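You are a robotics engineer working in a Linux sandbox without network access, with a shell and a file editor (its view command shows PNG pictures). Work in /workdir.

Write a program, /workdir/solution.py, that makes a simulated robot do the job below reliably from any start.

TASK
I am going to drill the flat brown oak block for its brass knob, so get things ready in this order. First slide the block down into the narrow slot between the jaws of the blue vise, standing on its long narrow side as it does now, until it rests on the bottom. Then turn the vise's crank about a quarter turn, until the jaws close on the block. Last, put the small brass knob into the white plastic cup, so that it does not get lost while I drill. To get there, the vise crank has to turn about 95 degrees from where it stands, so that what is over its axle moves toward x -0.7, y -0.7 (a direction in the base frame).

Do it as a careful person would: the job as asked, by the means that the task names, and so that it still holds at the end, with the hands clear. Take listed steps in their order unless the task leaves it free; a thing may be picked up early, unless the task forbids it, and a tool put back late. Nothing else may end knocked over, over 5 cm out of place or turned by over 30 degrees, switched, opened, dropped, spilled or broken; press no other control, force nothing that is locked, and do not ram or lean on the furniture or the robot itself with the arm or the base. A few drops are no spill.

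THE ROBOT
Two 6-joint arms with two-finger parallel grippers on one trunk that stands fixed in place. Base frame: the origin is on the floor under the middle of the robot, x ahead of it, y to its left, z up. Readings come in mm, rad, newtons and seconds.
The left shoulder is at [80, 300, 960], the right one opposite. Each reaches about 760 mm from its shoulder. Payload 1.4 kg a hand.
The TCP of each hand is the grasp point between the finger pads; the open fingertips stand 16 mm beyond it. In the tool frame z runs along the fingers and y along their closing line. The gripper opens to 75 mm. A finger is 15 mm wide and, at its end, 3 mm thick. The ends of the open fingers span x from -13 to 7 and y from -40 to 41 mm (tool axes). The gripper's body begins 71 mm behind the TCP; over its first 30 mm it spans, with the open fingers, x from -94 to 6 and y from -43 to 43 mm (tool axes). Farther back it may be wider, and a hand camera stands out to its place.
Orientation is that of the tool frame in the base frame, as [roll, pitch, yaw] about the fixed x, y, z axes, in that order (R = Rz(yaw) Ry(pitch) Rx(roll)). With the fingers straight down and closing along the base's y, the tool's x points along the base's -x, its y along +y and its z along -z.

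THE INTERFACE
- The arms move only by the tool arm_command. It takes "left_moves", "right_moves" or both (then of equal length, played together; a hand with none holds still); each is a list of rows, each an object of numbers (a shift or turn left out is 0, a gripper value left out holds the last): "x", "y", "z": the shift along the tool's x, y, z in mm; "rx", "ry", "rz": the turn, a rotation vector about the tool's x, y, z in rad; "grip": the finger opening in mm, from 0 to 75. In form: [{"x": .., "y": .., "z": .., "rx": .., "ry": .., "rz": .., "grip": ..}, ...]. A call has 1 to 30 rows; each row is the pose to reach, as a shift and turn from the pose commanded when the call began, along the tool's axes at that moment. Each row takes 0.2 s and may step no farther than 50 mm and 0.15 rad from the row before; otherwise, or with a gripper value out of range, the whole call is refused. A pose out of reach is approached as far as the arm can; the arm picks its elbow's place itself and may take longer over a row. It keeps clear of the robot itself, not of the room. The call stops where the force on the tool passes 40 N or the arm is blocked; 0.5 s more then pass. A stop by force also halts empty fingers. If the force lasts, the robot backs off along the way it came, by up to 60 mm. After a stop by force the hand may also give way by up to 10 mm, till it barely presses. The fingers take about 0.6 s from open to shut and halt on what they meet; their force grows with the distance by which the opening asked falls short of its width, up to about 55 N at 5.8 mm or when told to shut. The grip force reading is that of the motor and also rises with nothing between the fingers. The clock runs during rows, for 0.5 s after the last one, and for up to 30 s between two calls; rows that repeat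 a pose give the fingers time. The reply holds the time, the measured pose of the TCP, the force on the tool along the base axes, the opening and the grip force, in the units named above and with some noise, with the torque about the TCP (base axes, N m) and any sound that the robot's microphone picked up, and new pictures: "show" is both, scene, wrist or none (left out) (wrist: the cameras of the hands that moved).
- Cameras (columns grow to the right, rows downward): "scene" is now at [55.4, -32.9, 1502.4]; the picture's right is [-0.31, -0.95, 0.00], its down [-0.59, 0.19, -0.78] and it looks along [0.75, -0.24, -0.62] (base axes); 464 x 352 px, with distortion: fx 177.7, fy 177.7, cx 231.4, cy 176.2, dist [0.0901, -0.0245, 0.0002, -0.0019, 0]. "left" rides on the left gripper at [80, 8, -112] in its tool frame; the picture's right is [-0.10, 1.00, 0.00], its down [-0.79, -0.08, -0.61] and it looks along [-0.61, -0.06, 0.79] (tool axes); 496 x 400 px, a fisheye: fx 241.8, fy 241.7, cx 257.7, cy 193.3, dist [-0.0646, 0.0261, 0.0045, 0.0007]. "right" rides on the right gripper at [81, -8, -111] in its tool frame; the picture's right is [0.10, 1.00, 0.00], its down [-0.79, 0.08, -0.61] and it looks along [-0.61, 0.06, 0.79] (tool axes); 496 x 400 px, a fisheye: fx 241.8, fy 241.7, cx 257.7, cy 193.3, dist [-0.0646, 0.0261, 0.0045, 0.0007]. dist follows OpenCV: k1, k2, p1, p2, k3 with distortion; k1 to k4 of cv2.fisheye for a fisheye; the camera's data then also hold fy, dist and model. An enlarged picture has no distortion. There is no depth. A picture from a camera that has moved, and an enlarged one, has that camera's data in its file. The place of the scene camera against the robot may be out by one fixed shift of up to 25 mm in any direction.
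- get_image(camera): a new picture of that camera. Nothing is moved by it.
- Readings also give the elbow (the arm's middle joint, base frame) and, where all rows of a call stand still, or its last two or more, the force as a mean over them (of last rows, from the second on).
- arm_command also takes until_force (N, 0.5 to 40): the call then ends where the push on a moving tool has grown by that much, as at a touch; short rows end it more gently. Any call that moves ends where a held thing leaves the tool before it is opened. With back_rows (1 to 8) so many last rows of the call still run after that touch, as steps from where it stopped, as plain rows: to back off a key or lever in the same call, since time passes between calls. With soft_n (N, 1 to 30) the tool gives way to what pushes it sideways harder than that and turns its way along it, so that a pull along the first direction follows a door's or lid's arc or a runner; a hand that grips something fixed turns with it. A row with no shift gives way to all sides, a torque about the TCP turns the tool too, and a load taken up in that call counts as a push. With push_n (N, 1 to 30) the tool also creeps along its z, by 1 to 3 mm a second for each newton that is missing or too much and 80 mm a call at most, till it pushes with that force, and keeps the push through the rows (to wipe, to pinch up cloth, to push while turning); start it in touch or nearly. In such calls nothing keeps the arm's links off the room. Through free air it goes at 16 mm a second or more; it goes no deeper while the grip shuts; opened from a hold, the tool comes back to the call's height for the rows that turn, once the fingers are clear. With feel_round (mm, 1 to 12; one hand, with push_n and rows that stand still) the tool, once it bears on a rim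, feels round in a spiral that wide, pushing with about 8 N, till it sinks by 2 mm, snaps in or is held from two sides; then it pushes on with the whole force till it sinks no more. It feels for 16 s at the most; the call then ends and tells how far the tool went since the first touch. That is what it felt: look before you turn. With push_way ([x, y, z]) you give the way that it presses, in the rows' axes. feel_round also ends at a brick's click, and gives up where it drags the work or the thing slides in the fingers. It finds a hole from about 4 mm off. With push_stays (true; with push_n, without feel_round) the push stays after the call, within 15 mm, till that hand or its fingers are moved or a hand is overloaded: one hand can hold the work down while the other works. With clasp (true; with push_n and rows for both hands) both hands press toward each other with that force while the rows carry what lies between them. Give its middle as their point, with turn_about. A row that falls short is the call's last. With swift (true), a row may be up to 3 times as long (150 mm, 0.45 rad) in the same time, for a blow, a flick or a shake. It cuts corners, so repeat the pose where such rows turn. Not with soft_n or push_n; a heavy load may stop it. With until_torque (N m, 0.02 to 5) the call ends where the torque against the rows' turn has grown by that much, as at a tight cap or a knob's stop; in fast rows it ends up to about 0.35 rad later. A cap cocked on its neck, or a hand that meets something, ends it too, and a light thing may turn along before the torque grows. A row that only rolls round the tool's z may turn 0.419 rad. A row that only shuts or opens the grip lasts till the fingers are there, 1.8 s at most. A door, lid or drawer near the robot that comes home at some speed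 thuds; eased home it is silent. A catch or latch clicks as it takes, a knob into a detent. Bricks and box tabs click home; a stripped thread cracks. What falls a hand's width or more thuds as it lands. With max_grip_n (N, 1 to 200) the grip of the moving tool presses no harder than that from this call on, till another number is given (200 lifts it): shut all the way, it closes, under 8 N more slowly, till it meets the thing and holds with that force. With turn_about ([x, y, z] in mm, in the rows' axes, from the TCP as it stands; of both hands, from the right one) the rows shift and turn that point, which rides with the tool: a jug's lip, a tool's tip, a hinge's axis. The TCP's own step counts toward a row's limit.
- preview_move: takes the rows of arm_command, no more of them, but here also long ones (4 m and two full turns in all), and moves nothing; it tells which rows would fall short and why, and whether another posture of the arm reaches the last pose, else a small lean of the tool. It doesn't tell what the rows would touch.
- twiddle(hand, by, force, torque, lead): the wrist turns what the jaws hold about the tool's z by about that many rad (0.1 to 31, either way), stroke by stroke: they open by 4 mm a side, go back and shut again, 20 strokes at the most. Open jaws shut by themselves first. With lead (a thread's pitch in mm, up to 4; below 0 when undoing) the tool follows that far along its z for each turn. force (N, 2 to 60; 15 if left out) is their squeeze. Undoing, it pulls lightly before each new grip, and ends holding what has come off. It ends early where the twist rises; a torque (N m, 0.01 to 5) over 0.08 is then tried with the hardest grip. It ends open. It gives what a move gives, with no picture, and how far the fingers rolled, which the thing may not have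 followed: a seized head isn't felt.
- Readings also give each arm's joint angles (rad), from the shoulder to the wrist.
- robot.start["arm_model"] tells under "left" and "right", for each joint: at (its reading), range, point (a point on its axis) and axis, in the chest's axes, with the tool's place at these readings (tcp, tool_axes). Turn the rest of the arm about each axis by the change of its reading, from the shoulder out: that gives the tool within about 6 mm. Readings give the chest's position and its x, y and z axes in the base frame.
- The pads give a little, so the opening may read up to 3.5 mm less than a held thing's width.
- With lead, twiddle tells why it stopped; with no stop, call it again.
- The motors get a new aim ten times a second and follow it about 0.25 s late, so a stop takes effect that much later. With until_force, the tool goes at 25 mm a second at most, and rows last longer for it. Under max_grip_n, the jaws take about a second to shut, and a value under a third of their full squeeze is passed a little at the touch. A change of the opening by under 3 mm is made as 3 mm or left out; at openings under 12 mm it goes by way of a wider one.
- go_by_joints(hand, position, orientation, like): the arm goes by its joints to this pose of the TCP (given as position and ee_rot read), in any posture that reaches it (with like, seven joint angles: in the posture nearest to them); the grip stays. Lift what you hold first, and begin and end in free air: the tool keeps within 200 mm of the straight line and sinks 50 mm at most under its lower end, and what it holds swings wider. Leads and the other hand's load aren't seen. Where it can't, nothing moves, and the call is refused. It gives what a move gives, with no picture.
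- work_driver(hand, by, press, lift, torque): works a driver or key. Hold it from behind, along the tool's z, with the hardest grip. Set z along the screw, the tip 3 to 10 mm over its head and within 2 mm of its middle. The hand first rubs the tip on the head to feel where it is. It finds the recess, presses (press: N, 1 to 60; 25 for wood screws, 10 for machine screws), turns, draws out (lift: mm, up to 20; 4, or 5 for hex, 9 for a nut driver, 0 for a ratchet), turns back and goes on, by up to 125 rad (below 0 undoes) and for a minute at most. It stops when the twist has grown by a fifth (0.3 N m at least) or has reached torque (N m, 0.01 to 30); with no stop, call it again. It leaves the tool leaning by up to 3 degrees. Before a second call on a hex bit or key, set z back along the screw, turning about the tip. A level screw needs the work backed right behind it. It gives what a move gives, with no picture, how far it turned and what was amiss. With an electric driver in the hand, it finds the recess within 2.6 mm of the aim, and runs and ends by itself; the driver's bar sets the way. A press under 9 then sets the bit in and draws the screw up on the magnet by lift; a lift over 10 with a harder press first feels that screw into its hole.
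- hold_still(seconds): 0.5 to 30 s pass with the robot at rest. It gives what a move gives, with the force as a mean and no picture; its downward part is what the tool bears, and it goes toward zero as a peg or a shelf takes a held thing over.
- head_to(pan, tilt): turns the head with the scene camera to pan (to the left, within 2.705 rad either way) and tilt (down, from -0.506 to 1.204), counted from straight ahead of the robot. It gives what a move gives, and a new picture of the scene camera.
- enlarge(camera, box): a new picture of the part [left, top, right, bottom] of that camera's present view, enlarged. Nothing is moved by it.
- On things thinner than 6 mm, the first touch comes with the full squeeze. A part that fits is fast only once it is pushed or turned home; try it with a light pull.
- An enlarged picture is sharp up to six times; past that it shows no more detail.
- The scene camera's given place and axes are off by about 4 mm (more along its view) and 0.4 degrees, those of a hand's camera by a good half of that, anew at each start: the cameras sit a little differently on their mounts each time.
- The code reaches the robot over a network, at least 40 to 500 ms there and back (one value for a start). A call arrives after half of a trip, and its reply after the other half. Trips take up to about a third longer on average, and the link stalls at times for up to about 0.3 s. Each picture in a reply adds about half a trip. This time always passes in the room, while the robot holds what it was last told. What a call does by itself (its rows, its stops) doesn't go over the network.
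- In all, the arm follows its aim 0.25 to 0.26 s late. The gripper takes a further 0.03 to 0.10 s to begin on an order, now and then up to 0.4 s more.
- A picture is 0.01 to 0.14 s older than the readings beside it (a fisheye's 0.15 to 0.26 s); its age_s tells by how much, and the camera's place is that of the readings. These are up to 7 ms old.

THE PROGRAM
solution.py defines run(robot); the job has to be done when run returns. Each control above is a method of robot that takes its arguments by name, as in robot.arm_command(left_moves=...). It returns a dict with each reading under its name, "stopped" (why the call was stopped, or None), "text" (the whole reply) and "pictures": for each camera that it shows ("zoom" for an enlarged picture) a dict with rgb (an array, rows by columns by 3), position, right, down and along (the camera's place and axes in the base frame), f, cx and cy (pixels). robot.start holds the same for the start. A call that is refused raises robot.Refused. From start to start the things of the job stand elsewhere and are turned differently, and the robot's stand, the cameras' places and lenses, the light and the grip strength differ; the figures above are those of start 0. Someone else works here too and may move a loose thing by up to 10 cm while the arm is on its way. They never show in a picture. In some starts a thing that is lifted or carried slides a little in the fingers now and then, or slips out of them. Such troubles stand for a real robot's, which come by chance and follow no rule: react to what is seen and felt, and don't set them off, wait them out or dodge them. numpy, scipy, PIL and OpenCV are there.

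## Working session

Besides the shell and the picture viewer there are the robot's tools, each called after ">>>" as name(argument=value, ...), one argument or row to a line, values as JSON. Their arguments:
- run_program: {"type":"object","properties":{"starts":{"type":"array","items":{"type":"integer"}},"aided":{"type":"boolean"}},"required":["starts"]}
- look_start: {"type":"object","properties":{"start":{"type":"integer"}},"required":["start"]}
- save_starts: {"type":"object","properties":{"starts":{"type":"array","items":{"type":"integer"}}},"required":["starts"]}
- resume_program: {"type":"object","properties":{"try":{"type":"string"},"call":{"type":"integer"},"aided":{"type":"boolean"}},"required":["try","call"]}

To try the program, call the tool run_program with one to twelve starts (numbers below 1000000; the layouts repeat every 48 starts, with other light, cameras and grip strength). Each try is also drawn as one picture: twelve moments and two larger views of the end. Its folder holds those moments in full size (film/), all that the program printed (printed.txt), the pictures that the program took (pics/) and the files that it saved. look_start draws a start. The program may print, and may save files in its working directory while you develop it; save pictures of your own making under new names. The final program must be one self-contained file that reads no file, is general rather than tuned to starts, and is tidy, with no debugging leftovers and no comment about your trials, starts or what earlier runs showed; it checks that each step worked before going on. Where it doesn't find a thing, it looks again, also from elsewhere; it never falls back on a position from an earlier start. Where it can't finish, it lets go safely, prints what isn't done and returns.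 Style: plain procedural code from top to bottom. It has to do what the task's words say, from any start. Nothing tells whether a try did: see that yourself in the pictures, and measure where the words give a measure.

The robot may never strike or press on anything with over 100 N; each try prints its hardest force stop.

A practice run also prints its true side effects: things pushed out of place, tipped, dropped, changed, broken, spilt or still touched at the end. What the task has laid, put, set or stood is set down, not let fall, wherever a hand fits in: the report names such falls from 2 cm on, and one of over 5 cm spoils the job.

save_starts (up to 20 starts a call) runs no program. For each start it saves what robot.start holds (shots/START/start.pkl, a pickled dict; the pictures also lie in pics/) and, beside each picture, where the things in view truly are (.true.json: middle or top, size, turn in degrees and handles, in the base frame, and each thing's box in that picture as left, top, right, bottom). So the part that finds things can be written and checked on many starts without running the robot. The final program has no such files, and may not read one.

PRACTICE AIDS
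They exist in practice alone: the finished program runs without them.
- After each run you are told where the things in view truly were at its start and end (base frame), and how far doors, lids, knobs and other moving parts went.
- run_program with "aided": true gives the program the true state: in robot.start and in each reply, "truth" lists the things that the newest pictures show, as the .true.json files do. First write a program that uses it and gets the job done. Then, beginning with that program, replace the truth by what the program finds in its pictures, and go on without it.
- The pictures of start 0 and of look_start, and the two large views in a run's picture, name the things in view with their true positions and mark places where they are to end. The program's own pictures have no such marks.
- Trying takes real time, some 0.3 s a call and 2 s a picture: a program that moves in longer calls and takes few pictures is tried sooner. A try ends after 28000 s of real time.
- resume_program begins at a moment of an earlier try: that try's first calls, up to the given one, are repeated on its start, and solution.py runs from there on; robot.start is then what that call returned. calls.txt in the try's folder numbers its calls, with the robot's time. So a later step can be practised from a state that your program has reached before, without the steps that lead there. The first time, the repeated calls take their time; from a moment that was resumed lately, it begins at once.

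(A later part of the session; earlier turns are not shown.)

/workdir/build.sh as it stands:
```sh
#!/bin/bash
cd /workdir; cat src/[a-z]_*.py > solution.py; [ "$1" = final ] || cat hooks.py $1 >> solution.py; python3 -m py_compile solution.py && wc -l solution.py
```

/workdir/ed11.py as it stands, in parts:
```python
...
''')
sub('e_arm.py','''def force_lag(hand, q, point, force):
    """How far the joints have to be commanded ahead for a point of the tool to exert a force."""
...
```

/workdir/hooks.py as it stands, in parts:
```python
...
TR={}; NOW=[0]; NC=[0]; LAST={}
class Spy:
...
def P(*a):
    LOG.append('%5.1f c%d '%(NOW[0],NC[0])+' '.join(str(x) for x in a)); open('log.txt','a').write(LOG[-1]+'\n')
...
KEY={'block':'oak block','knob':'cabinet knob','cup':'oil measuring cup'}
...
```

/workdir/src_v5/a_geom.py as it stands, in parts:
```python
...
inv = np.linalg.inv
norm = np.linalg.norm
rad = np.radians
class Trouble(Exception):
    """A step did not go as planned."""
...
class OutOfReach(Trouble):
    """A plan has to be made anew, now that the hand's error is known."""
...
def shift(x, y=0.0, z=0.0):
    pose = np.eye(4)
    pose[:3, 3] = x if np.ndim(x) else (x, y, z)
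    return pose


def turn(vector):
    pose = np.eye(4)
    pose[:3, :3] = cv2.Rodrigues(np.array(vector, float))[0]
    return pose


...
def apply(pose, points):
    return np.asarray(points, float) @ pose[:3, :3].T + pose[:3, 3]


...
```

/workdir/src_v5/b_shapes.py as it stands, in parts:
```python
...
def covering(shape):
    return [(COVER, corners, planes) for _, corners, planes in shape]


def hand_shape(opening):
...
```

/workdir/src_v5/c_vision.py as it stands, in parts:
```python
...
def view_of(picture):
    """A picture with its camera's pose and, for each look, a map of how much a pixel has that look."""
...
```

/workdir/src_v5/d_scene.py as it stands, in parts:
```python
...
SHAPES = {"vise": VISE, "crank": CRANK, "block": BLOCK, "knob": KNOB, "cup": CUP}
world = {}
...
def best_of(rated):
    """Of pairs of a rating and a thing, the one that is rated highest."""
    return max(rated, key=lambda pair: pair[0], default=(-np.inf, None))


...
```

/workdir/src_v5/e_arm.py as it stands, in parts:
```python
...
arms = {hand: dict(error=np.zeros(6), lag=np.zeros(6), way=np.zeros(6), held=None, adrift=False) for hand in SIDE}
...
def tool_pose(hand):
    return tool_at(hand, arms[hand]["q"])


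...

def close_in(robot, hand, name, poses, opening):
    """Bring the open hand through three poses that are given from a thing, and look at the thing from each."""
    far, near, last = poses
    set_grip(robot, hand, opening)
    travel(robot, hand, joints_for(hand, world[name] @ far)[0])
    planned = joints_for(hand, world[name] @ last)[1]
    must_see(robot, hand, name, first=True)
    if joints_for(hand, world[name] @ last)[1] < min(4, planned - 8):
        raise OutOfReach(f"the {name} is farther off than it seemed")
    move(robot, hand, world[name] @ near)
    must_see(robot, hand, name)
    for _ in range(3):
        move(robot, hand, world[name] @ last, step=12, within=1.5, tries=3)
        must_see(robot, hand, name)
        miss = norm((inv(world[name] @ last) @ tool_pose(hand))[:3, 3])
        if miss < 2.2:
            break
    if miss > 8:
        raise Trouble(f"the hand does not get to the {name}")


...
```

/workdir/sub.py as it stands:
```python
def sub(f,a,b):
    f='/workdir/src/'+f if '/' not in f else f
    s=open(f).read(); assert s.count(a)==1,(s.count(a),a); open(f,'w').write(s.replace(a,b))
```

View /workdir/m.png

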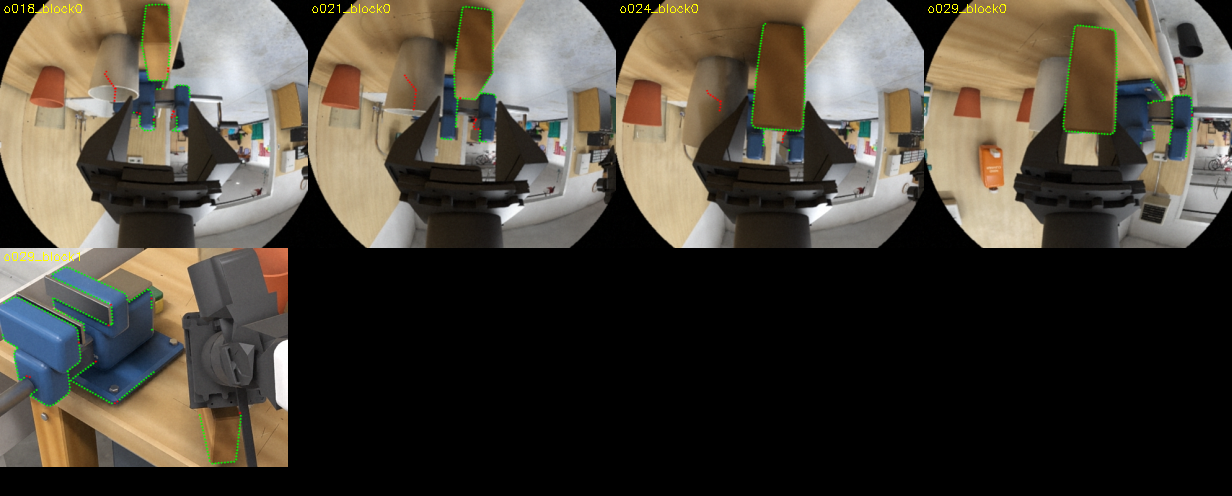

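```bash
cd /workdir && ls runs/074_start117 | head -30 | tr '\n' ' '; ls runs/074_start117/pics | grep -c true; ls runs/074_start117/film; head -30 runs/074_start117/calls.txt | cut -c1-150; grep -l "pushed out" runs/*/res.txt 2>/dev/null | head; grep -H "find cup" runs/0[5-7]*/log.txt | python3 -c "
import sys,re,collections,numpy as np
D=collections.defaultdict(list)
for l in sys.stdin:
    m=re.search(r'true \[([^\]]*)\]',l)
    if m: D[l.split('/')[1]].append((l.split()[1] if l.split()[0].endswith(':') else l.split()[0].split(':')[1],np.array(m.group(1).split(),float)))
for k,v in D.items():
    for a,b in zip(v,v[1:]):
        if np.linalg.norm(a[1]-b[1])>15: print(k,a[0],b[0],a[1],b[1],np.linalg.norm(a[1]-b[1]).round())
"
```

```text
calls.txt film film.png fol.txt log.txt o018_block0.png o021_block0.png o024_block0.png o029_block0.png o029_block1.png o047_block0.png o049_block0.png o053_block0.png o057_block0.png o063_block0.png o063_block1.png o067_block0.png o067_block1.png o071_block0.png o071_block1.png o075_block0.png o075_block1.png o078_block0.png o078_block1.png o081_block0.png o081_block1.png o089_crank0.png o091_crank0.png o093_crank0.png o111_crank0.png 0
00_0s.png
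01_8s.png
02_29s.png
03_43s.png
04_65s.png
05_76s.png
06_96s.png
07_110s.png
08_132s.png
09_150s.png
10_177s.png
11_190s.png
1 1.4 s arm_command
2 2.9 s go_by_joints
3 4.3 s go_by_joints
4 5.6 s head_to
5 5.9 s enlarge
6 7.7 s head_to
7 7.9 s enlarge
8 8.2 s enlarge
9 8.6 s enlarge
10 8.9 s enlarge
11 9.2 s enlarge
12 9.4 s enlarge
13 9.7 s enlarge
14 10.2 s enlarge
15 10.4 s enlarge
16 12.5 s arm_command
17 17.7 s arm_command
18 17.9 s get_image
19 19.3 s arm_command
20 20.2 s arm_command
21 20.3 s get_image
22 22.1 s arm_command
23 23.0 s arm_command
24 23.1 s get_image
25 24.8 s arm_command
26 26.1 s arm_command
27 29.3 s arm_command
28 29.4 s get_image
29 29.7 s enlarge
30 31.3 s arm_command
059_start70 246.4 274.1 [  94. -207.  -28.] [  98.3 -188.7  -28. ] 19.0
074_start117 7.7 42.9 [ 145.  -223.6  -28. ] [ 113.8 -174.1  -28. ] 59.0
```

```bash
cd /workdir && cat > e35.py <<'E'

def run(robot):
    robot=Spy(robot)
    for k in range(2):
        robot.get_image(camera='scene')
        print(NOW[0],[(n,TR[n]['centre'],TR[n]['yaw'],TR[n]['t']) for n in KEY.values() if n in TR])
        robot.hold_still(seconds=1)
E
./build.sh e35.py
```

```text
1723 solution.py
```

>>> resume_program(
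  try="074_start117",
  call=16,
  aided=true,
)

```text
start 117: the program ran to its end; ended at 16 s after 4 calls; force stops 0; side effects: none; picture: runs/075_start117/film.png
truly, at the start (base frame, mm): oak block middle [627.0, -134.0, 917.0], turned -132.0 degrees; vise jaws top [767.0, 40.0, 958.0], turned -135.0 degrees; vise crank middle [660.0, 146.0, 960.0], turned to 0.0 degrees (shut 0.0, open 360.0); cabinet knob middle [485.0, -262.0, 893.0], turned -172.0 degrees; oil measuring cup middle [711.0, -221.0, 930.0], turned 76.0 degrees; drive sprocket middle [497.0, -394.0, 886.0], turned 45.0 degrees; drive sprocket middle [398.0, -493.0, 886.0], turned 45.0 degrees; valve cover middle [547.0, -585.0, 902.0], turned 45.0 degrees; rag cabinet top drawer middle [667.0, -313.0, 713.0], slid to -0.0 (shut 0.0, open 392.0); vise jaw middle [735.0, 71.0, 968.0], slid to 0.0 (shut 0.0, open 42.0)
truly, at the end (base frame, mm): oak block middle [627.0, -134.0, 917.0], turned -132.0 degrees; vise jaws top [767.0, 40.0, 958.0], turned -135.0 degrees; vise crank middle [660.0, 146.0, 960.0], turned to 0.0 degrees (shut 0.0, open 360.0); cabinet knob middle [485.0, -262.0, 893.0], turned -172.0 degrees; oil measuring cup middle [711.0, -221.0, 930.0], turned 76.0 degrees; drive sprocket middle [398.0, -493.0, 886.0], turned 45.0 degrees; drive sprocket middle [497.0, -394.0, 886.0], turned 45.0 degrees; valve cover middle [547.0, -585.0, 902.0], turned 45.0 degrees; washer heat dial middle [34.0, -713.0, 800.0], turned to -0.0 degrees (shut 0.0, open 80.0)
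truly, parts that move: vise crank turns from 0 (shut) to 360 (open) degrees: 0 at the start, 0 to 0 on the way, 0 at the end; rag cabinet top drawer slides from 0 (shut) to 392 (open) mm: -0 at the start, -0 to -0 on the way, -0 at the end; vise jaw slides from 0 (shut) to 42 (open) mm: 0 at the start, 0 to 0 on the way, 0 at the end; washer heat dial turns from 0 (shut) to 80 (open) degrees: -0 at the start, -0 to -0 on the way, -0 at the end
12.5 [('oak block', [627.0, -134.0, 917.0], -132.0, 12.5), ('cabinet knob', [485.0, -262.0, 893.0], -172.0, 12.5), ('oil measuring cup', [711.0, -221.0, 930.0], 76.0, 12.5)]
14.3 [('oak block', [627.0, -134.0, 917.0], -132.0, 14.3), ('cabinet knob', [485.0, -262.0, 893.0], -172.0, 14.3), ('oil measuring cup', [711.0, -221.0, 930.0], 76.0, 14.3)]
```

>>> resume_program(
  try="074_start117",
  call=17,
  aided=true,
)

```text
start 117: the program ran to its end; ended at 22 s after 4 calls; force stops 0; side effects: none; picture: runs/076_start117/film.png
truly, at the start (base frame, mm): oak block middle [627.0, -134.0, 917.0], turned -132.0 degrees; vise jaws top [767.0, 40.0, 958.0], turned -135.0 degrees; vise crank middle [660.0, 146.0, 960.0], turned to 0.0 degrees (shut 0.0, open 360.0); cabinet knob middle [485.0, -262.0, 893.0], turned -172.0 degrees; oil measuring cup middle [711.0, -221.0, 930.0], turned 76.0 degrees; drive sprocket middle [497.0, -394.0, 886.0], turned 45.0 degrees; drive sprocket middle [398.0, -493.0, 886.0], turned 45.0 degrees; valve cover middle [547.0, -585.0, 902.0], turned 45.0 degrees; rag cabinet top drawer middle [667.0, -313.0, 713.0], slid to -0.0 (shut 0.0, open 392.0); vise jaw middle [735.0, 71.0, 968.0], slid to 0.0 (shut 0.0, open 42.0)
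truly, at the end (base frame, mm): oak block middle [627.0, -134.0, 917.0], turned -132.0 degrees; vise jaws top [767.0, 40.0, 958.0], turned -135.0 degrees; vise crank middle [660.0, 146.0, 960.0], turned to 0.0 degrees (shut 0.0, open 360.0); cabinet knob middle [485.0, -262.0, 893.0], turned -172.0 degrees; oil measuring cup middle [710.0, -149.0, 930.0], turned 77.0 degrees; vise jaw middle [735.0, 71.0, 968.0], slid to 0.0 (shut 0.0, open 42.0); drive sprocket middle [497.0, -394.0, 886.0], turned 45.0 degrees; flower pot middle [912.0, -247.0, 925.0], turned 45.0 degrees; rag cabinet top drawer middle [667.0, -313.0, 713.0], slid to -0.0 (shut 0.0, open 392.0); sponge middle [922.0, -45.0, 896.0]
truly, parts that move: vise crank turns from 0 (shut) to 360 (open) degrees: 0 at the start, 0 to 0 on the way, 0 at the end; rag cabinet top drawer slides from 0 (shut) to 392 (open) mm: -0 at the start, -0 to -0 on the way, -0 at the end; vise jaw slides from 0 (shut) to 42 (open) mm: 0 at the start, 0 to 0 on the way, 0 at the end; washer heat dial turns from 0 (shut) to 80 (open) degrees: -0 at the start, -0 to -0 on the way, -0 at the end
17.7 [('oak block', [627.0, -134.0, 917.0], -132.0, 17.7), ('cabinet knob', [485.0, -262.0, 893.0], -172.0, 17.7), ('oil measuring cup', [710.0, -149.0, 930.0], 77.0, 17.7)]
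19.6 [('oak block', [627.0, -134.0, 917.0], -132.0, 19.6), ('cabinet knob', [485.0, -262.0, 893.0], -172.0, 19.6), ('oil measuring cup', [710.0, -149.0, 930.0], 77.0, 19.6)]
```

```bash
cd /workdir && cat src/d_scene.py src/b_shapes.py; sed -n 1,214p src/c_vision.py
```

```text
# ---------------------------------------------------------------- finding things

BENCH_GUESS = 880
WORK_AREA = ((-60, -640), (340, -50))
# The ways a thing can rest: its turn, the height of its middle, and how many headings 30 degrees apart differ.
STANCES = {"block": [(np.eye(4), 37.5, 6), (turn(np.pi / 2 * X), 15, 6), (turn(np.pi / 2 * Y), 50, 6)],
           "knob": [(np.eye(4), 13.5, 1), (turn(np.pi * X), 13.5, 1), (turn(rad(109) * Y), 13.5, 12)],
           "cup": [(np.eye(4), 50, 1)]}
SHAPES = {"vise": VISE, "crank": CRANK, "block": BLOCK, "knob": KNOB, "cup": CUP}
world = {}


def crank_pose(vise, angle):
    return vise @ AXLE @ turn(angle * X)


def on_plane(view, pixels, height):
    """Where the rays through pixels meet a level plane."""
    flat = (np.asarray(pixels, float) - (view["cx"], view["cy"])) / view["f"]
    rays = np.concatenate([flat, np.ones(flat.shape[:-1] + (1,))], axis=-1)
    for _ in range(0 if view.get("dist") is None else 6):
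        rays[..., :2] += 0.8 * (pixels - project(view, rays)) / view["f"]
    rays = rays @ view["pose"][:3, :3].T
    eye = view["pose"][:3, 3]
    return eye + rays * ((height - eye[2]) / np.minimum(rays[..., 2:], -1e-3))


def spots(view, look, size, height, allowed, count):
    """The places on a level plane where a patch of this look and about this size stands out most."""
    rows, columns = view["shade"].shape[:2]
    places = on_plane(view, np.dstack(np.meshgrid(np.arange(columns), np.arange(rows))), height)
    blur = 0.25 * size * view["f"] / (1.3 * (view["pose"][2, 3] - height))
    image = view["maps"][look]
    contrast = cv2.GaussianBlur(image, (0, 0), blur) - cv2.GaussianBlur(image, (0, 0), 2.5 * blur)
    peaks = (contrast == cv2.dilate(contrast, np.ones((2 * int(blur) + 3,) * 2))) & (contrast > 0.05) & allowed(places)
    return places[peaks][np.argsort(-contrast[peaks])[:count]]


def close_up(robot, points, margin, eye=None):
    """An enlarged picture that shows these points with a margin in mm, from the head unless another view is given."""
    eye = eye or world["scene"]
    local = apply(inv(eye["pose"]), np.atleast_2d(points))
    pixels = project(eye, local)
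    size = np.array(eye["shade"].shape[1::-1])
    half = np.ptp(pixels, axis=0) / 2 + margin * eye["f"] / norm(local, axis=1).mean()
    half = size * np.clip((half / size).max(), 0.085, 0.5)
    middle = np.clip((pixels.min(axis=0) + pixels.max(axis=0)) / 2, half, size - half)
    corners = [int(value) for value in np.r_[middle - half, middle + half]]
    view = view_of(robot.enlarge(camera=eye.get("hand", "scene"), box=corners)["pictures"]["zoom"])
    view["pose"] = eye.get("correction", np.eye(4)) @ view["pose"]
    return view


def look_toward(robot, pan, tilt=0.7):
    world["scene"] = view_of(robot.head_to(pan=float(pan), tilt=tilt)["pictures"]["scene"])


def has_heading(name, pose):
    return name not in ("knob", "cup") or abs(pose[2, 2]) < 0.9


def fit_level(view, name, pose, spread, **stages):
    """Fit a thing that may shift and turn about the vertical. Returns its support and its pose."""
    others = [key for key in SHAPES if key in world and key != name]
    shapes = [SHAPES[name]] + [covering(SHAPES[key]) for key in others]
    fixed = [world[key] for key in others]

    def placed(x):
        return shift(x[:3]) @ turned(pose, x[3] * Z * has_heading(name, pose))

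    x, support = fit([view], shapes, lambda x: ([view["pose"]], [placed(x)] + fixed), spread, **stages)
    return support[0, 0], placed(x)


def best_of(rated):
    """Of pairs of a rating and a thing, the one that is rated highest."""
    return max(rated, key=lambda pair: pair[0], default=(-np.inf, None))


def vise_in(view, spot):
    yaws = heading(spot) + rad(np.arange(-100, 101, 20))
    guesses = [shift(spot) @ turn(yaw * Z) @ shift(-20, 0, 5) for yaw in yaws]
    _, pose = best_of(fit_level(view, "vise", guess, (20, 20, 10, 0.15), blurs=(8,), reaches=(6, 4))
                      for guess in guesses)
    return fit_level(view, "vise", pose, (10, 10, 12, 0.05), blurs=(4,))


def crank_in(view, guess):
    """The support for the crank near this angle from straight up, and its angle."""
    def layout(x):
        return [view["pose"]], [crank_pose(world["vise"] @ shift(x[1:]), guess + x[0]), world["vise"]]

    x, support = fit([view], [CRANK, covering(VISE)], layout, (0.25, 3, 0.7, 0.7), blurs=(5,), reaches=(4, 3, 2))
    return support[0, 0], guess + x[0]


def find_vise(robot):
    for pan in (0, 0.7, -0.7):
        look_toward(robot, pan)
        for spot in spots(world["scene"], BLUE, 150, BENCH_GUESS + 75, lambda p: norm(p[..., :2], axis=-1) < 1100, 3):
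            support, pose = vise_in(close_up(robot, spot, 190), spot)
            if support < 0.55:
                continue
            look_toward(robot, heading(apply(pose, (0, -150, 0)) - (50, 0, 0)))
            view = close_up(robot, apply(pose, [(-225, 0, 50), (-225, -80, -30), (150, 0, 0)]), 70)
            support, pose = fit_level(view, "vise", pose, (10, 10, 12, 0.05))
            if support >= 0.55:
                world["vise"] = pose
                return
    raise Trouble("the vise is not to be seen")


def bench_height():
    return world["vise"][2, 3] + BENCH_IN_VISE


def in_work_area(places):
    local = apply(inv(world["vise"]), places)[..., :2]
    return np.all((local > WORK_AREA[0]) & (local < WORK_AREA[1]), axis=-1)


def thing_in(view, name, spot):
    """Fit a loose thing that stands on the bench about where the ray to spot passes."""
    pixel = project(view, apply(inv(view["pose"]), spot))
    guesses = [shift(on_plane(view, pixel, bench_height() + height)) @ turn(rad(30 * step) * Z) @ lie
               for lie, height, headings in STANCES[name] for step in range(headings)]
    reach = 8 if name == "knob" else 18
    fits = [fit_level(view, name, guess, (reach, reach, 1.5, 0.25), blurs=(8,), reaches=(6, 4)) for guess in guesses]
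    fits.sort(key=lambda found: -found[0])
    return best_of(fit_level(view, name, pose, (4, 4, 2, 0.1), blurs=(), reaches=(4, 3, 2)) for _, pose in fits[:6])


def search_bench(robot, name, eye=None, parts=1):
    """Look for a loose thing all over the bench, in so many close-ups. Notes its pose and tells if it was found."""
    world.pop(name, None)
    look, size, height = {"block": (OAK, 70, 35), "knob": (BRASS, 28, 13), "cup": (WHITE, 90, 50)}[name]
    (near, right), (far, left) = WORK_AREA
    cuts = np.linspace(left, right, parts + 1)
    found = []
    for strip in zip(cuts, cuts[1:]):
        corners = apply(world["vise"], [(x, y, BENCH_IN_VISE + 40) for x in (near, far) for y in strip])
        for spot in spots(close_up(robot, corners, 10, eye), look, size, bench_height() + height, in_work_area, 5):
            if best_of(found)[0] < 0.8:
                found.append(thing_in(close_up(robot, spot, 100, eye), name, spot))
    support, pose = best_of(found)
    if support > 0.65:
        world[name] = pose
    return name in world


def look_again(robot, name):
    """Note where a loose thing is now; if it does not show, keep where it was last seen."""
    last = world.get(name)
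    if not search_bench(robot, name) and last is not None:
        world[name] = last

# ---------------------------------------------------------------- shapes

BLUE, OAK, BRASS, WHITE, BLACK, PLAIN, COVER = range(7)


def solid(look, corners):
    """A convex piece of a shape. PLAIN has no colour of its own; COVER only hides what is behind it."""
    planes = ConvexHull(corners).equations
    return look, np.array(corners, float), planes[np.unique(planes.round(4), axis=0, return_index=True)[1]]


def box(look, low, high, radius=0.0, rounded=True):
    """A box whose edges are rounded, or else chamfered, with this radius."""
    bulge = np.array([d for d in itertools.product((0, 1, 2), repeat=3) if max(d) == 2]) if rounded else np.eye(3)
    bulge = radius * bulge / norm(bulge, axis=1)[:, None]
    middle, half = np.add(high, low) / 2, np.subtract(high, low) / 2 - radius
    signs = itertools.product((-1, 1), repeat=3)
    return solid(look, np.unique(np.vstack([middle + sign * (half + bulge) for sign in signs]), axis=0))


def rod(look, rings, pose=np.eye(4)):
    """A round piece about the z axis of pose, from pairs of height and radius."""
    angles = np.linspace(0, 2 * np.pi, 28, endpoint=False)
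    return solid(look, apply(pose, [(r * np.cos(a), r * np.sin(a), z) for z, r in rings for a in angles]))


def covering(shape):
    return [(COVER, corners, planes) for _, corners, planes in shape]


def hand_shape(opening):
    shape = [box(COVER, (-96, -75, -170), (12, 75, -55))]
    for side in (-1, 1):
        inner = opening / 2 - 2
        shape.append(solid(COVER, [(x, side * (inner + y), z) for z, top, thick in ((19, -16, 8), (-57, -97, 30))
                                   for x in (top, 10) for y in (0, thick)]))
    return shape


# The vise's frame: origin in the middle of the slot's floor, x along the spindle away from the crank, z up.
AXLE = shift(0, 0, -28)
CRANK_RADIUS = 75
BENCH_IN_VISE = -78
BENCH_EDGE = -28
JAW_TOP = 62
VISE = [box(BLUE, (-60.5, -54.7, 7), (-27, 54.7, 61.5), 8), box(BLUE, (27, -54.7, 7), (60.5, 54.7, 61.5), 8),
        box(BLUE, (-68.4, -29.7, -57.6), (-26.5, 29.7, 12), 10), box(BLUE, (27, -34.2, -75), (132.5, 34.2, 21), 9),
        box(BLUE, (2, -71, -78), (155, 71, -67), 4, rounded=False),
        box(PLAIN, (-27, -54.7, 34), (-21, 54.7, 61.3)), box(PLAIN, (21, -54.7, 34), (27, 54.7, 61.3)),
        box(PLAIN, (60, -29, 22), (133, 29, 28)), box(PLAIN, (-40, -19, -45), (30, 19, 0)),
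        rod(PLAIN, [(-172, 10.8), (-68, 10.8)], AXLE @ turn(np.pi / 2 * Y))]
CRANK = [rod(BLACK, [(-223, 10.6), (-160, 10.6)], shift(0, 0, CRANK_RADIUS) @ turn(np.pi / 2 * Y)),
         rod(PLAIN, [(0, 6), (68, 6)], shift(-163.5))]
BLOCK_HALF = np.array([50, 15, 37.5])
BLOCK = [box(OAK, -BLOCK_HALF, BLOCK_HALF, 1.8, rounded=False)]
KNOB = [rod(BRASS, [(-13.5, 14.3), (-10, 15.7), (-4.2, 15.7), (1.5, 6.5)]), rod(BRASS, [(1.5, 6.5), (7.5, 6.5)]),
        rod(BRASS, [(7.5, 6.5), (12.5, 9.8), (13.5, 9.8)])]
CUP = [rod(WHITE, [(-50, 36), (50, 42.2)])]


# ---------------------------------------------------------------- vision

def view_of(picture):
    """A picture with its camera's pose and, for each look, a map of how much a pixel has that look."""
    rgb = np.asarray(picture["rgb"], np.float32)
    smooth = cv2.GaussianBlur(rgb, (0, 0), 0.7)
    log, burnt = np.log(smooth + 4), np.clip((smooth - 240) / 12, 0, 1)
    warm = log[..., 0] - log[..., 2]
    red = log[..., 0] - log[..., 1] - 0.33 * warm
    # Where red and green are burnt out, wood is truly redder and warmer than it shows.
    red = np.maximum(red, red * (1 - burnt[..., 0]))
    glare = burnt[..., 0] * burnt[..., 1]
    woody, tint = warm + 0.4 * glare, np.abs(warm * (1 + glare) - 0.1 * (1 - glare))
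    light = log.mean(axis=2)
    maps = np.array([
        -np.clip(warm, -0.9, 0.2) / 0.5,
        np.clip(woody - 4 * np.maximum(red - 0.1, 0) - 4 * np.maximum(-red - 0.08, 0), 0.35, 1.8) / 0.3,
        np.clip(warm - 3 * red, 0.7, 2.2) / 0.6,
        -np.minimum(tint, 0.8) / 0.3 + 0.7 * np.minimum(light, 4.7),
        -light / 0.7], np.float32)
    pose = shift(picture["position"])
    axes = np.transpose([picture["right"], picture["down"], picture["along"]])
    pose[:3, :3] = Rotation.from_matrix(axes).as_matrix()
    return dict(picture, pose=pose, maps=maps, shade=np.sqrt(cv2.GaussianBlur(rgb, (0, 0), 0.6)))


def project(view, points):
    """Pixels of points that are given in the camera's axes."""
    x, y, z = points[..., 0], points[..., 1], points[..., 2]
    k = view.get("dist")
    if view.get("model") == "fisheye":
        across = np.maximum(np.hypot(x, y), 1e-9)
        angle = np.arctan2(across, z)
        scale = angle * np.polyval([k[3], k[2], k[1], k[0], 1], angle ** 2) / across
        u, v = x * scale, y * scale
    else:
        u, v = x / np.maximum(z, 1), y / np.maximum(z, 1)
        if k is not None:
            square = np.minimum(u * u + v * v, 3.5)
            scale = np.polyval([k[4], k[1], k[0], 1], square)
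            u, v = (u * scale + 2 * k[2] * u * v + k[3] * (square + 2 * u * u),
                    v * scale + 2 * k[3] * u * v + k[2] * (square + 2 * v * v))
    return np.stack([view["cx"] + view["f"] * u, view["cy"] + view.get("fy", view["f"]) * v], axis=-1)


def in_picture(view, pixels, margin=3):
    rows, columns = view["shade"].shape[:2]
    inside = np.all((pixels >= margin) & (pixels < (columns - margin, rows - margin)), axis=-1)
    if view.get("model") == "fisheye":
        inside &= norm(pixels - (view["cx"], view["cy"]), axis=-1) < 0.5 * columns
    return inside


def sample(image, pixels):
    return cv2.remap(image, pixels.astype(np.float32), None, cv2.INTER_LINEAR, borderMode=cv2.BORDER_REPLICATE)


def first_hit(solids, rays, own):
    """For rays from the camera: how far the first solid other than their own is, and which one it is."""
    depth, which = np.full(len(rays), np.inf), np.full(len(rays), -1)
    for index, (_, _, corners, planes) in enumerate(solids):
        middle = corners.mean(axis=0)
        along = rays @ middle / norm(rays, axis=1)
        radius = norm(corners - middle, axis=1).max()
        near = np.flatnonzero((middle @ middle - along ** 2 < radius ** 2) & (own != index))
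        slope = rays[near] @ planes[:, :3].T
        cut = -planes[:, 3] / np.where(np.abs(slope) < 1e-9, 1e-9, slope)
        enter, leave = np.where(slope < 0, cut, 0).max(axis=1), np.where(slope >= 0, cut, np.inf).min(axis=1)
        hit = (enter < leave) & (enter < depth[near])
        depth[near[hit]], which[near[hit]] = enter[hit], index
    return depth, which


def outline(view, shapes, poses, step=4):
    """Points on the visible outlines of shapes, whose poses are given in the camera's axes."""
    solids = [(body, look, apply(pose, corners), planes @ inv(pose))
              for body, (shape, pose) in enumerate(zip(shapes, poses)) for look, corners, planes in shape]
    points, edges, own = [np.zeros((0, 3))], [np.zeros((0, 3))], [np.zeros(0, int)]
    for index, (_, look, corners, _) in enumerate(solids):
        ahead = corners.mean(axis=0) / norm(corners.mean(axis=0))
        depth = corners @ ahead
        if look == COVER or depth.min() < 5:
            continue
        side = np.cross(Y, ahead) / norm(np.cross(Y, ahead))
        flat = corners @ np.transpose([side, np.cross(ahead, side)]) * view["f"] / depth[:, None]
        ring = ConvexHull(flat).vertices
        ring = np.append(ring, ring[0])
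        length = np.append(0, np.cumsum(norm(np.diff(flat[ring], axis=0), axis=1)))
        at = np.arange(step / 2, length[-1], max(step, length[-1] / 200))
        piece = np.searchsorted(length, at) - 1
        a, b, share = ring[piece], ring[piece + 1], (at - length[piece]) / np.diff(length)[piece]
        share = share * depth[a] / (share * depth[a] + (1 - share) * depth[b])
        points.append(corners[a] + share[:, None] * (corners[b] - corners[a]))
        edges.append(corners[b] - corners[a])
        own.append(np.full(len(at), index))
    points, edges, own = np.concatenate(points), np.concatenate(edges), np.concatenate(own)
    pixels = project(view, points)
    keep = in_picture(view, pixels) & (points[:, 2] > 5)
    points, edges, own, pixels = points[keep], edges[keep], own[keep], pixels[keep]
    outward = np.cross(edges, points)
    outward *= (norm(points, axis=1) / norm(outward, axis=1) / view["f"])[:, None]
    inner, _ = first_hit(solids, points - outward, own)
    outer, behind = first_hit(solids, points + 2.5 * outward, own)
    tangent = project(view, points + 0.01 * edges) - pixels
    normals = tangent[:, ::-1] * (1, -1) / norm(tangent, axis=1)[:, None]
    bodies, looks = np.array([entry[:2] for entry in solids] + [(-1, PLAIN)]).T
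    plain = looks[own] == PLAIN
    keep = (np.minimum(inner, outer) > 0.995) & (looks[own] != looks[behind])
    keep &= ~plain | (bodies[own] == bodies[behind])
    normals[plain] *= -1
    local = np.einsum("nij,nj->ni", inv(poses)[bodies[own], :3], np.c_[points, np.ones(len(points))])
    found = dict(body=bodies[own], look=np.where(plain, looks[behind], looks[own]),
                 point=local, pixel=pixels, normal=normals)
    return {key: value[keep] for key, value in found.items()}


def pixels_of(view, marks, poses):
    pose = np.asarray(poses)[marks["body"]]
    return project(view, np.einsum("nij,nj->ni", pose[:, :3, :3], marks["point"]) + pose[:, :3, 3])


def rough_match(view, marks, pixels, blur):
    """How well the look falls off outward at each outline point, for many placings of the outline."""
    match = np.zeros(pixels.shape[:2], np.float32)
    for look in np.unique(marks["look"]):
        if (look, blur) not in view:
            soft = cv2.GaussianBlur(view["maps"][look], (0, 0), blur)
            view[look, blur] = np.dstack(np.gradient(soft)[::-1]) * np.float32(-2.5 * blur)
        some = marks["look"] == look
        slope = sample(view[look, blur], pixels[:, some])
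        match[:, some] = np.tanh(1.5 * (slope * marks["normal"][some].astype(np.float32)).sum(axis=2))
    return match * in_picture(view, pixels, 0)


def edge_offsets(view, marks, reach):
    """How far outward of each outline point the picture has a fitting edge, and whether it has one."""
    steps = np.arange(-reach - 3, reach + 3.1, 0.5)
    lines = marks["pixel"][:, None] + steps[None, :, None] * marks["normal"][:, None]
    rows = np.arange(len(lines))
    likeness = np.array([sample(image, lines) for image in view["maps"]])[marks["look"], rows]
    fall = np.tanh(np.maximum(-15 * gaussian_filter1d(likeness, 3, axis=1, order=1), 0))
    sharp = norm(gaussian_filter1d(sample(view["shade"], lines), 1.2, axis=1, order=1), axis=2)
    strength = fall * np.sqrt(sharp)
    best = np.argmax((strength * np.exp(-0.5 * (steps / reach) ** 2))[:, 2:-2], axis=1) + 2
    for _ in range(3):
        best = np.clip(best + np.sign(strength[rows, best + 1] - strength[rows, best - 1]).astype(int)
                       * (np.maximum(strength[rows, best + 1], strength[rows, best - 1]) > strength[rows, best]),
                       1, len(steps) - 2)
    a, b, c = strength[rows, best - 1], strength[rows, best], strength[rows, best + 1]
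    offset = steps[best] + 0.5 * np.clip(0.5 * (a - c) / np.minimum(a - 2 * b + c, -1e-9), -1, 1)
    return offset, fall[rows, best] > 0.45


def fit(views, shapes, layout, spread, blurs=(8, 4), reaches=(6, 4, 3, 2)):
    """Find the numbers at which the outlines of the shapes lie on the edges in the pictures.

    layout(numbers) gives the poses of the cameras and of the shapes; the numbers are expected
    within about spread of zero. Returns them and, for each view and shape, the share of the
    visible outline that lies on an edge.
    """
    spread = np.asarray(spread, float)
    random = np.random.default_rng(0)

    def seen(z):
        cameras, poses = layout(z * spread)
        return [inv(camera) @ np.array(poses) for camera in cameras]

    def linear(z, step):
        nudged = [seen(z + 0.01 * axis) for axis in np.eye(len(z))]
        for index, (view, poses) in enumerate(zip(views, seen(z))):
            marks = outline(view, shapes, poses, step)
            moved = np.stack([pixels_of(view, marks, other[index]) for other in nudged], axis=2)
            if len(moved):
                yield view, marks, (moved - marks["pixel"][..., None]) / 0.01

    z = np.zeros(len(spread))
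    for stage, blur in enumerate(blurs):
        parts = list(linear(z, 1.2 * blur + 2))
        if not parts:
            break
        slopes = np.concatenate([slope for _, _, slope in parts])
        _, gain, axes = np.linalg.svd(slopes.reshape(-1, len(z)) / np.sqrt(len(slopes)), full_matrices=False)
        best = np.zeros((1, len(z)))
        for scatter in (1e4, 1e4, 1.5 * blur, 0.8 * blur, 0.4 * blur)[2 * (stage > 0):]:
            noise = random.normal(size=(1500 if scatter > 100 else 500, len(gain)))
            noise = noise * np.minimum(1.2 if scatter > 100 else 0.4, scatter / (gain + 1e-9)) @ axes
            around = 0 if scatter > 100 else best[random.integers(len(best), size=len(noise))]
            tries = np.vstack([best, around + noise])
            match = np.hstack([rough_match(view, marks, marks["pixel"] + np.moveaxis(slope @ tries.T, 2, 0), blur)
                               for view, marks, slope in parts])
            best = tries[np.argsort(0.004 * ((z + tries) ** 2).sum(axis=1) - match.mean(axis=1))[:20]]
        z = z + best[0]
    for reach in reaches:
        rows, offsets = [np.zeros((0, len(z)))], [np.zeros(0)]
        for view, marks, slope in linear(z, 4):
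            offset, good = edge_offsets(view, marks, reach)
            rows.append(np.einsum("ni,nij->nj", marks["normal"], slope)[good])
            offsets.append(offset[good])
        rows, offsets, change = np.concatenate(rows), np.concatenate(offsets), np.zeros(len(z))
        for _ in range(6):
            weight = min(2, 60 / (len(rows) + 1)) / (1 + ((offsets - rows @ change) / (0.35 * reach)) ** 2)
            change = np.linalg.solve(rows.T * weight @ rows + np.eye(len(z)), rows.T * weight @ offsets - z)
        z = z + change
    support = np.zeros((len(views), len(shapes)))
    for index, (view, poses) in enumerate(zip(views, seen(z))):
        marks = outline(view, shapes, poses)
        if len(marks["body"]):
            offset, good = edge_offsets(view, marks, 2.5)
            slack = 1.3 + 0.5 * view["f"] / norm(poses[marks["body"], :3, 3], axis=1)
            hits = np.bincount(marks["body"], good * np.exp(-0.5 * (offset / slack) ** 2), len(shapes))
            support[index] = hits / np.maximum(np.bincount(marks["body"], minlength=len(shapes)), 20)
    return z * spread, support
```

```bash
cd /workdir && python3 - <<'E'
from sub import sub
sub('d_scene.py','''    others = [key for key in SHAPES if key in world and key != name]
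    shapes = [SHAPES[name]] + [covering(SHAPES[key]) for key in others]
    fixed = [world[key] for key in others]
''','''    covers = [(covering(SHAPES[key]), world[key]) for key in SHAPES if key in world and key != name]
    covers += view.get("covers", [])
    shapes, fixed = [SHAPES[name]] + [shape for shape, _ in covers], [place for _, place in covers]
''')
sub('e_arm.py','''def close_in(robot''','''def cup_has_moved(robot, hand):
    """Whether the hand's camera misses the cup where it was noted, and shows it somewhere near."""
    view, arm = view_of(robot.get_image(camera=hand)["pictures"][hand]), arms[hand]
    view.update(pose=tool_pose(hand) @ inv(arm["read"]) @ view["pose"],
                covers=[(hand_shape(arm["opening"]), tool_pose(hand))])
    if fit_level(view, "cup", world["cup"], (5, 5, 2, 1), blurs=(5,))[0] > 0.55:
        return False
    guesses = [shift(turn(rad(angle) * Z)[:3, 0] * radius) @ world["cup"]
               for radius, step in ((40, 60), (80, 36)) for angle in range(0, 360, step)]
    support, pose = best_of(fit_level(view, "cup", guess, (15, 15, 2, 1), reaches=(6, 4, 2)) for guess in guesses)
    return support > 0.7 and norm((pose - world["cup"])[:2, 3]) > 20


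def close_in(robot''')
sub('e_arm.py','''        raise OutOfReach(f"the {name} is farther off than it seemed")
''','''        raise OutOfReach(f"the {name} is farther off than it seemed")
    if name != "crank" and "cup" in world and cup_has_moved(robot, hand):
        raise Trouble("the cup is not where it was")
''')
E
cat > e36.py <<'E'

_chm=cup_has_moved; _fl=fit_level; FL=[]
def fit_level(*a,**k):
    r=_fl(*a,**k); FL.append(r); return r
def cup_has_moved(robot,hand):
    last=world['cup']; out=None
    for k in range(3):
        FL.clear(); off=0*X if k==0 else turn(np.random.uniform(0,6.3)*Z)[:3,0]*np.random.uniform(40,100)
        world['cup']=shift(off)@last; t=_time.process_time(); r=_chm(robot,hand); b=best_of(FL)
        P('CUPCHECK',k,r,'first %.2f best %.2f'%(FL[0][0],b[0]),'from last',(b[1]-last)[:2,3],'off',off[:2],'cup in tool',apply(inv(tool_pose(hand)),last[:3,3]).round(),'cpu %.1f'%(_time.process_time()-t))
        if k==0: out=r
    world['cup']=last
    return out
E
./build.sh e36.py
```

```text
1744 solution.py
```

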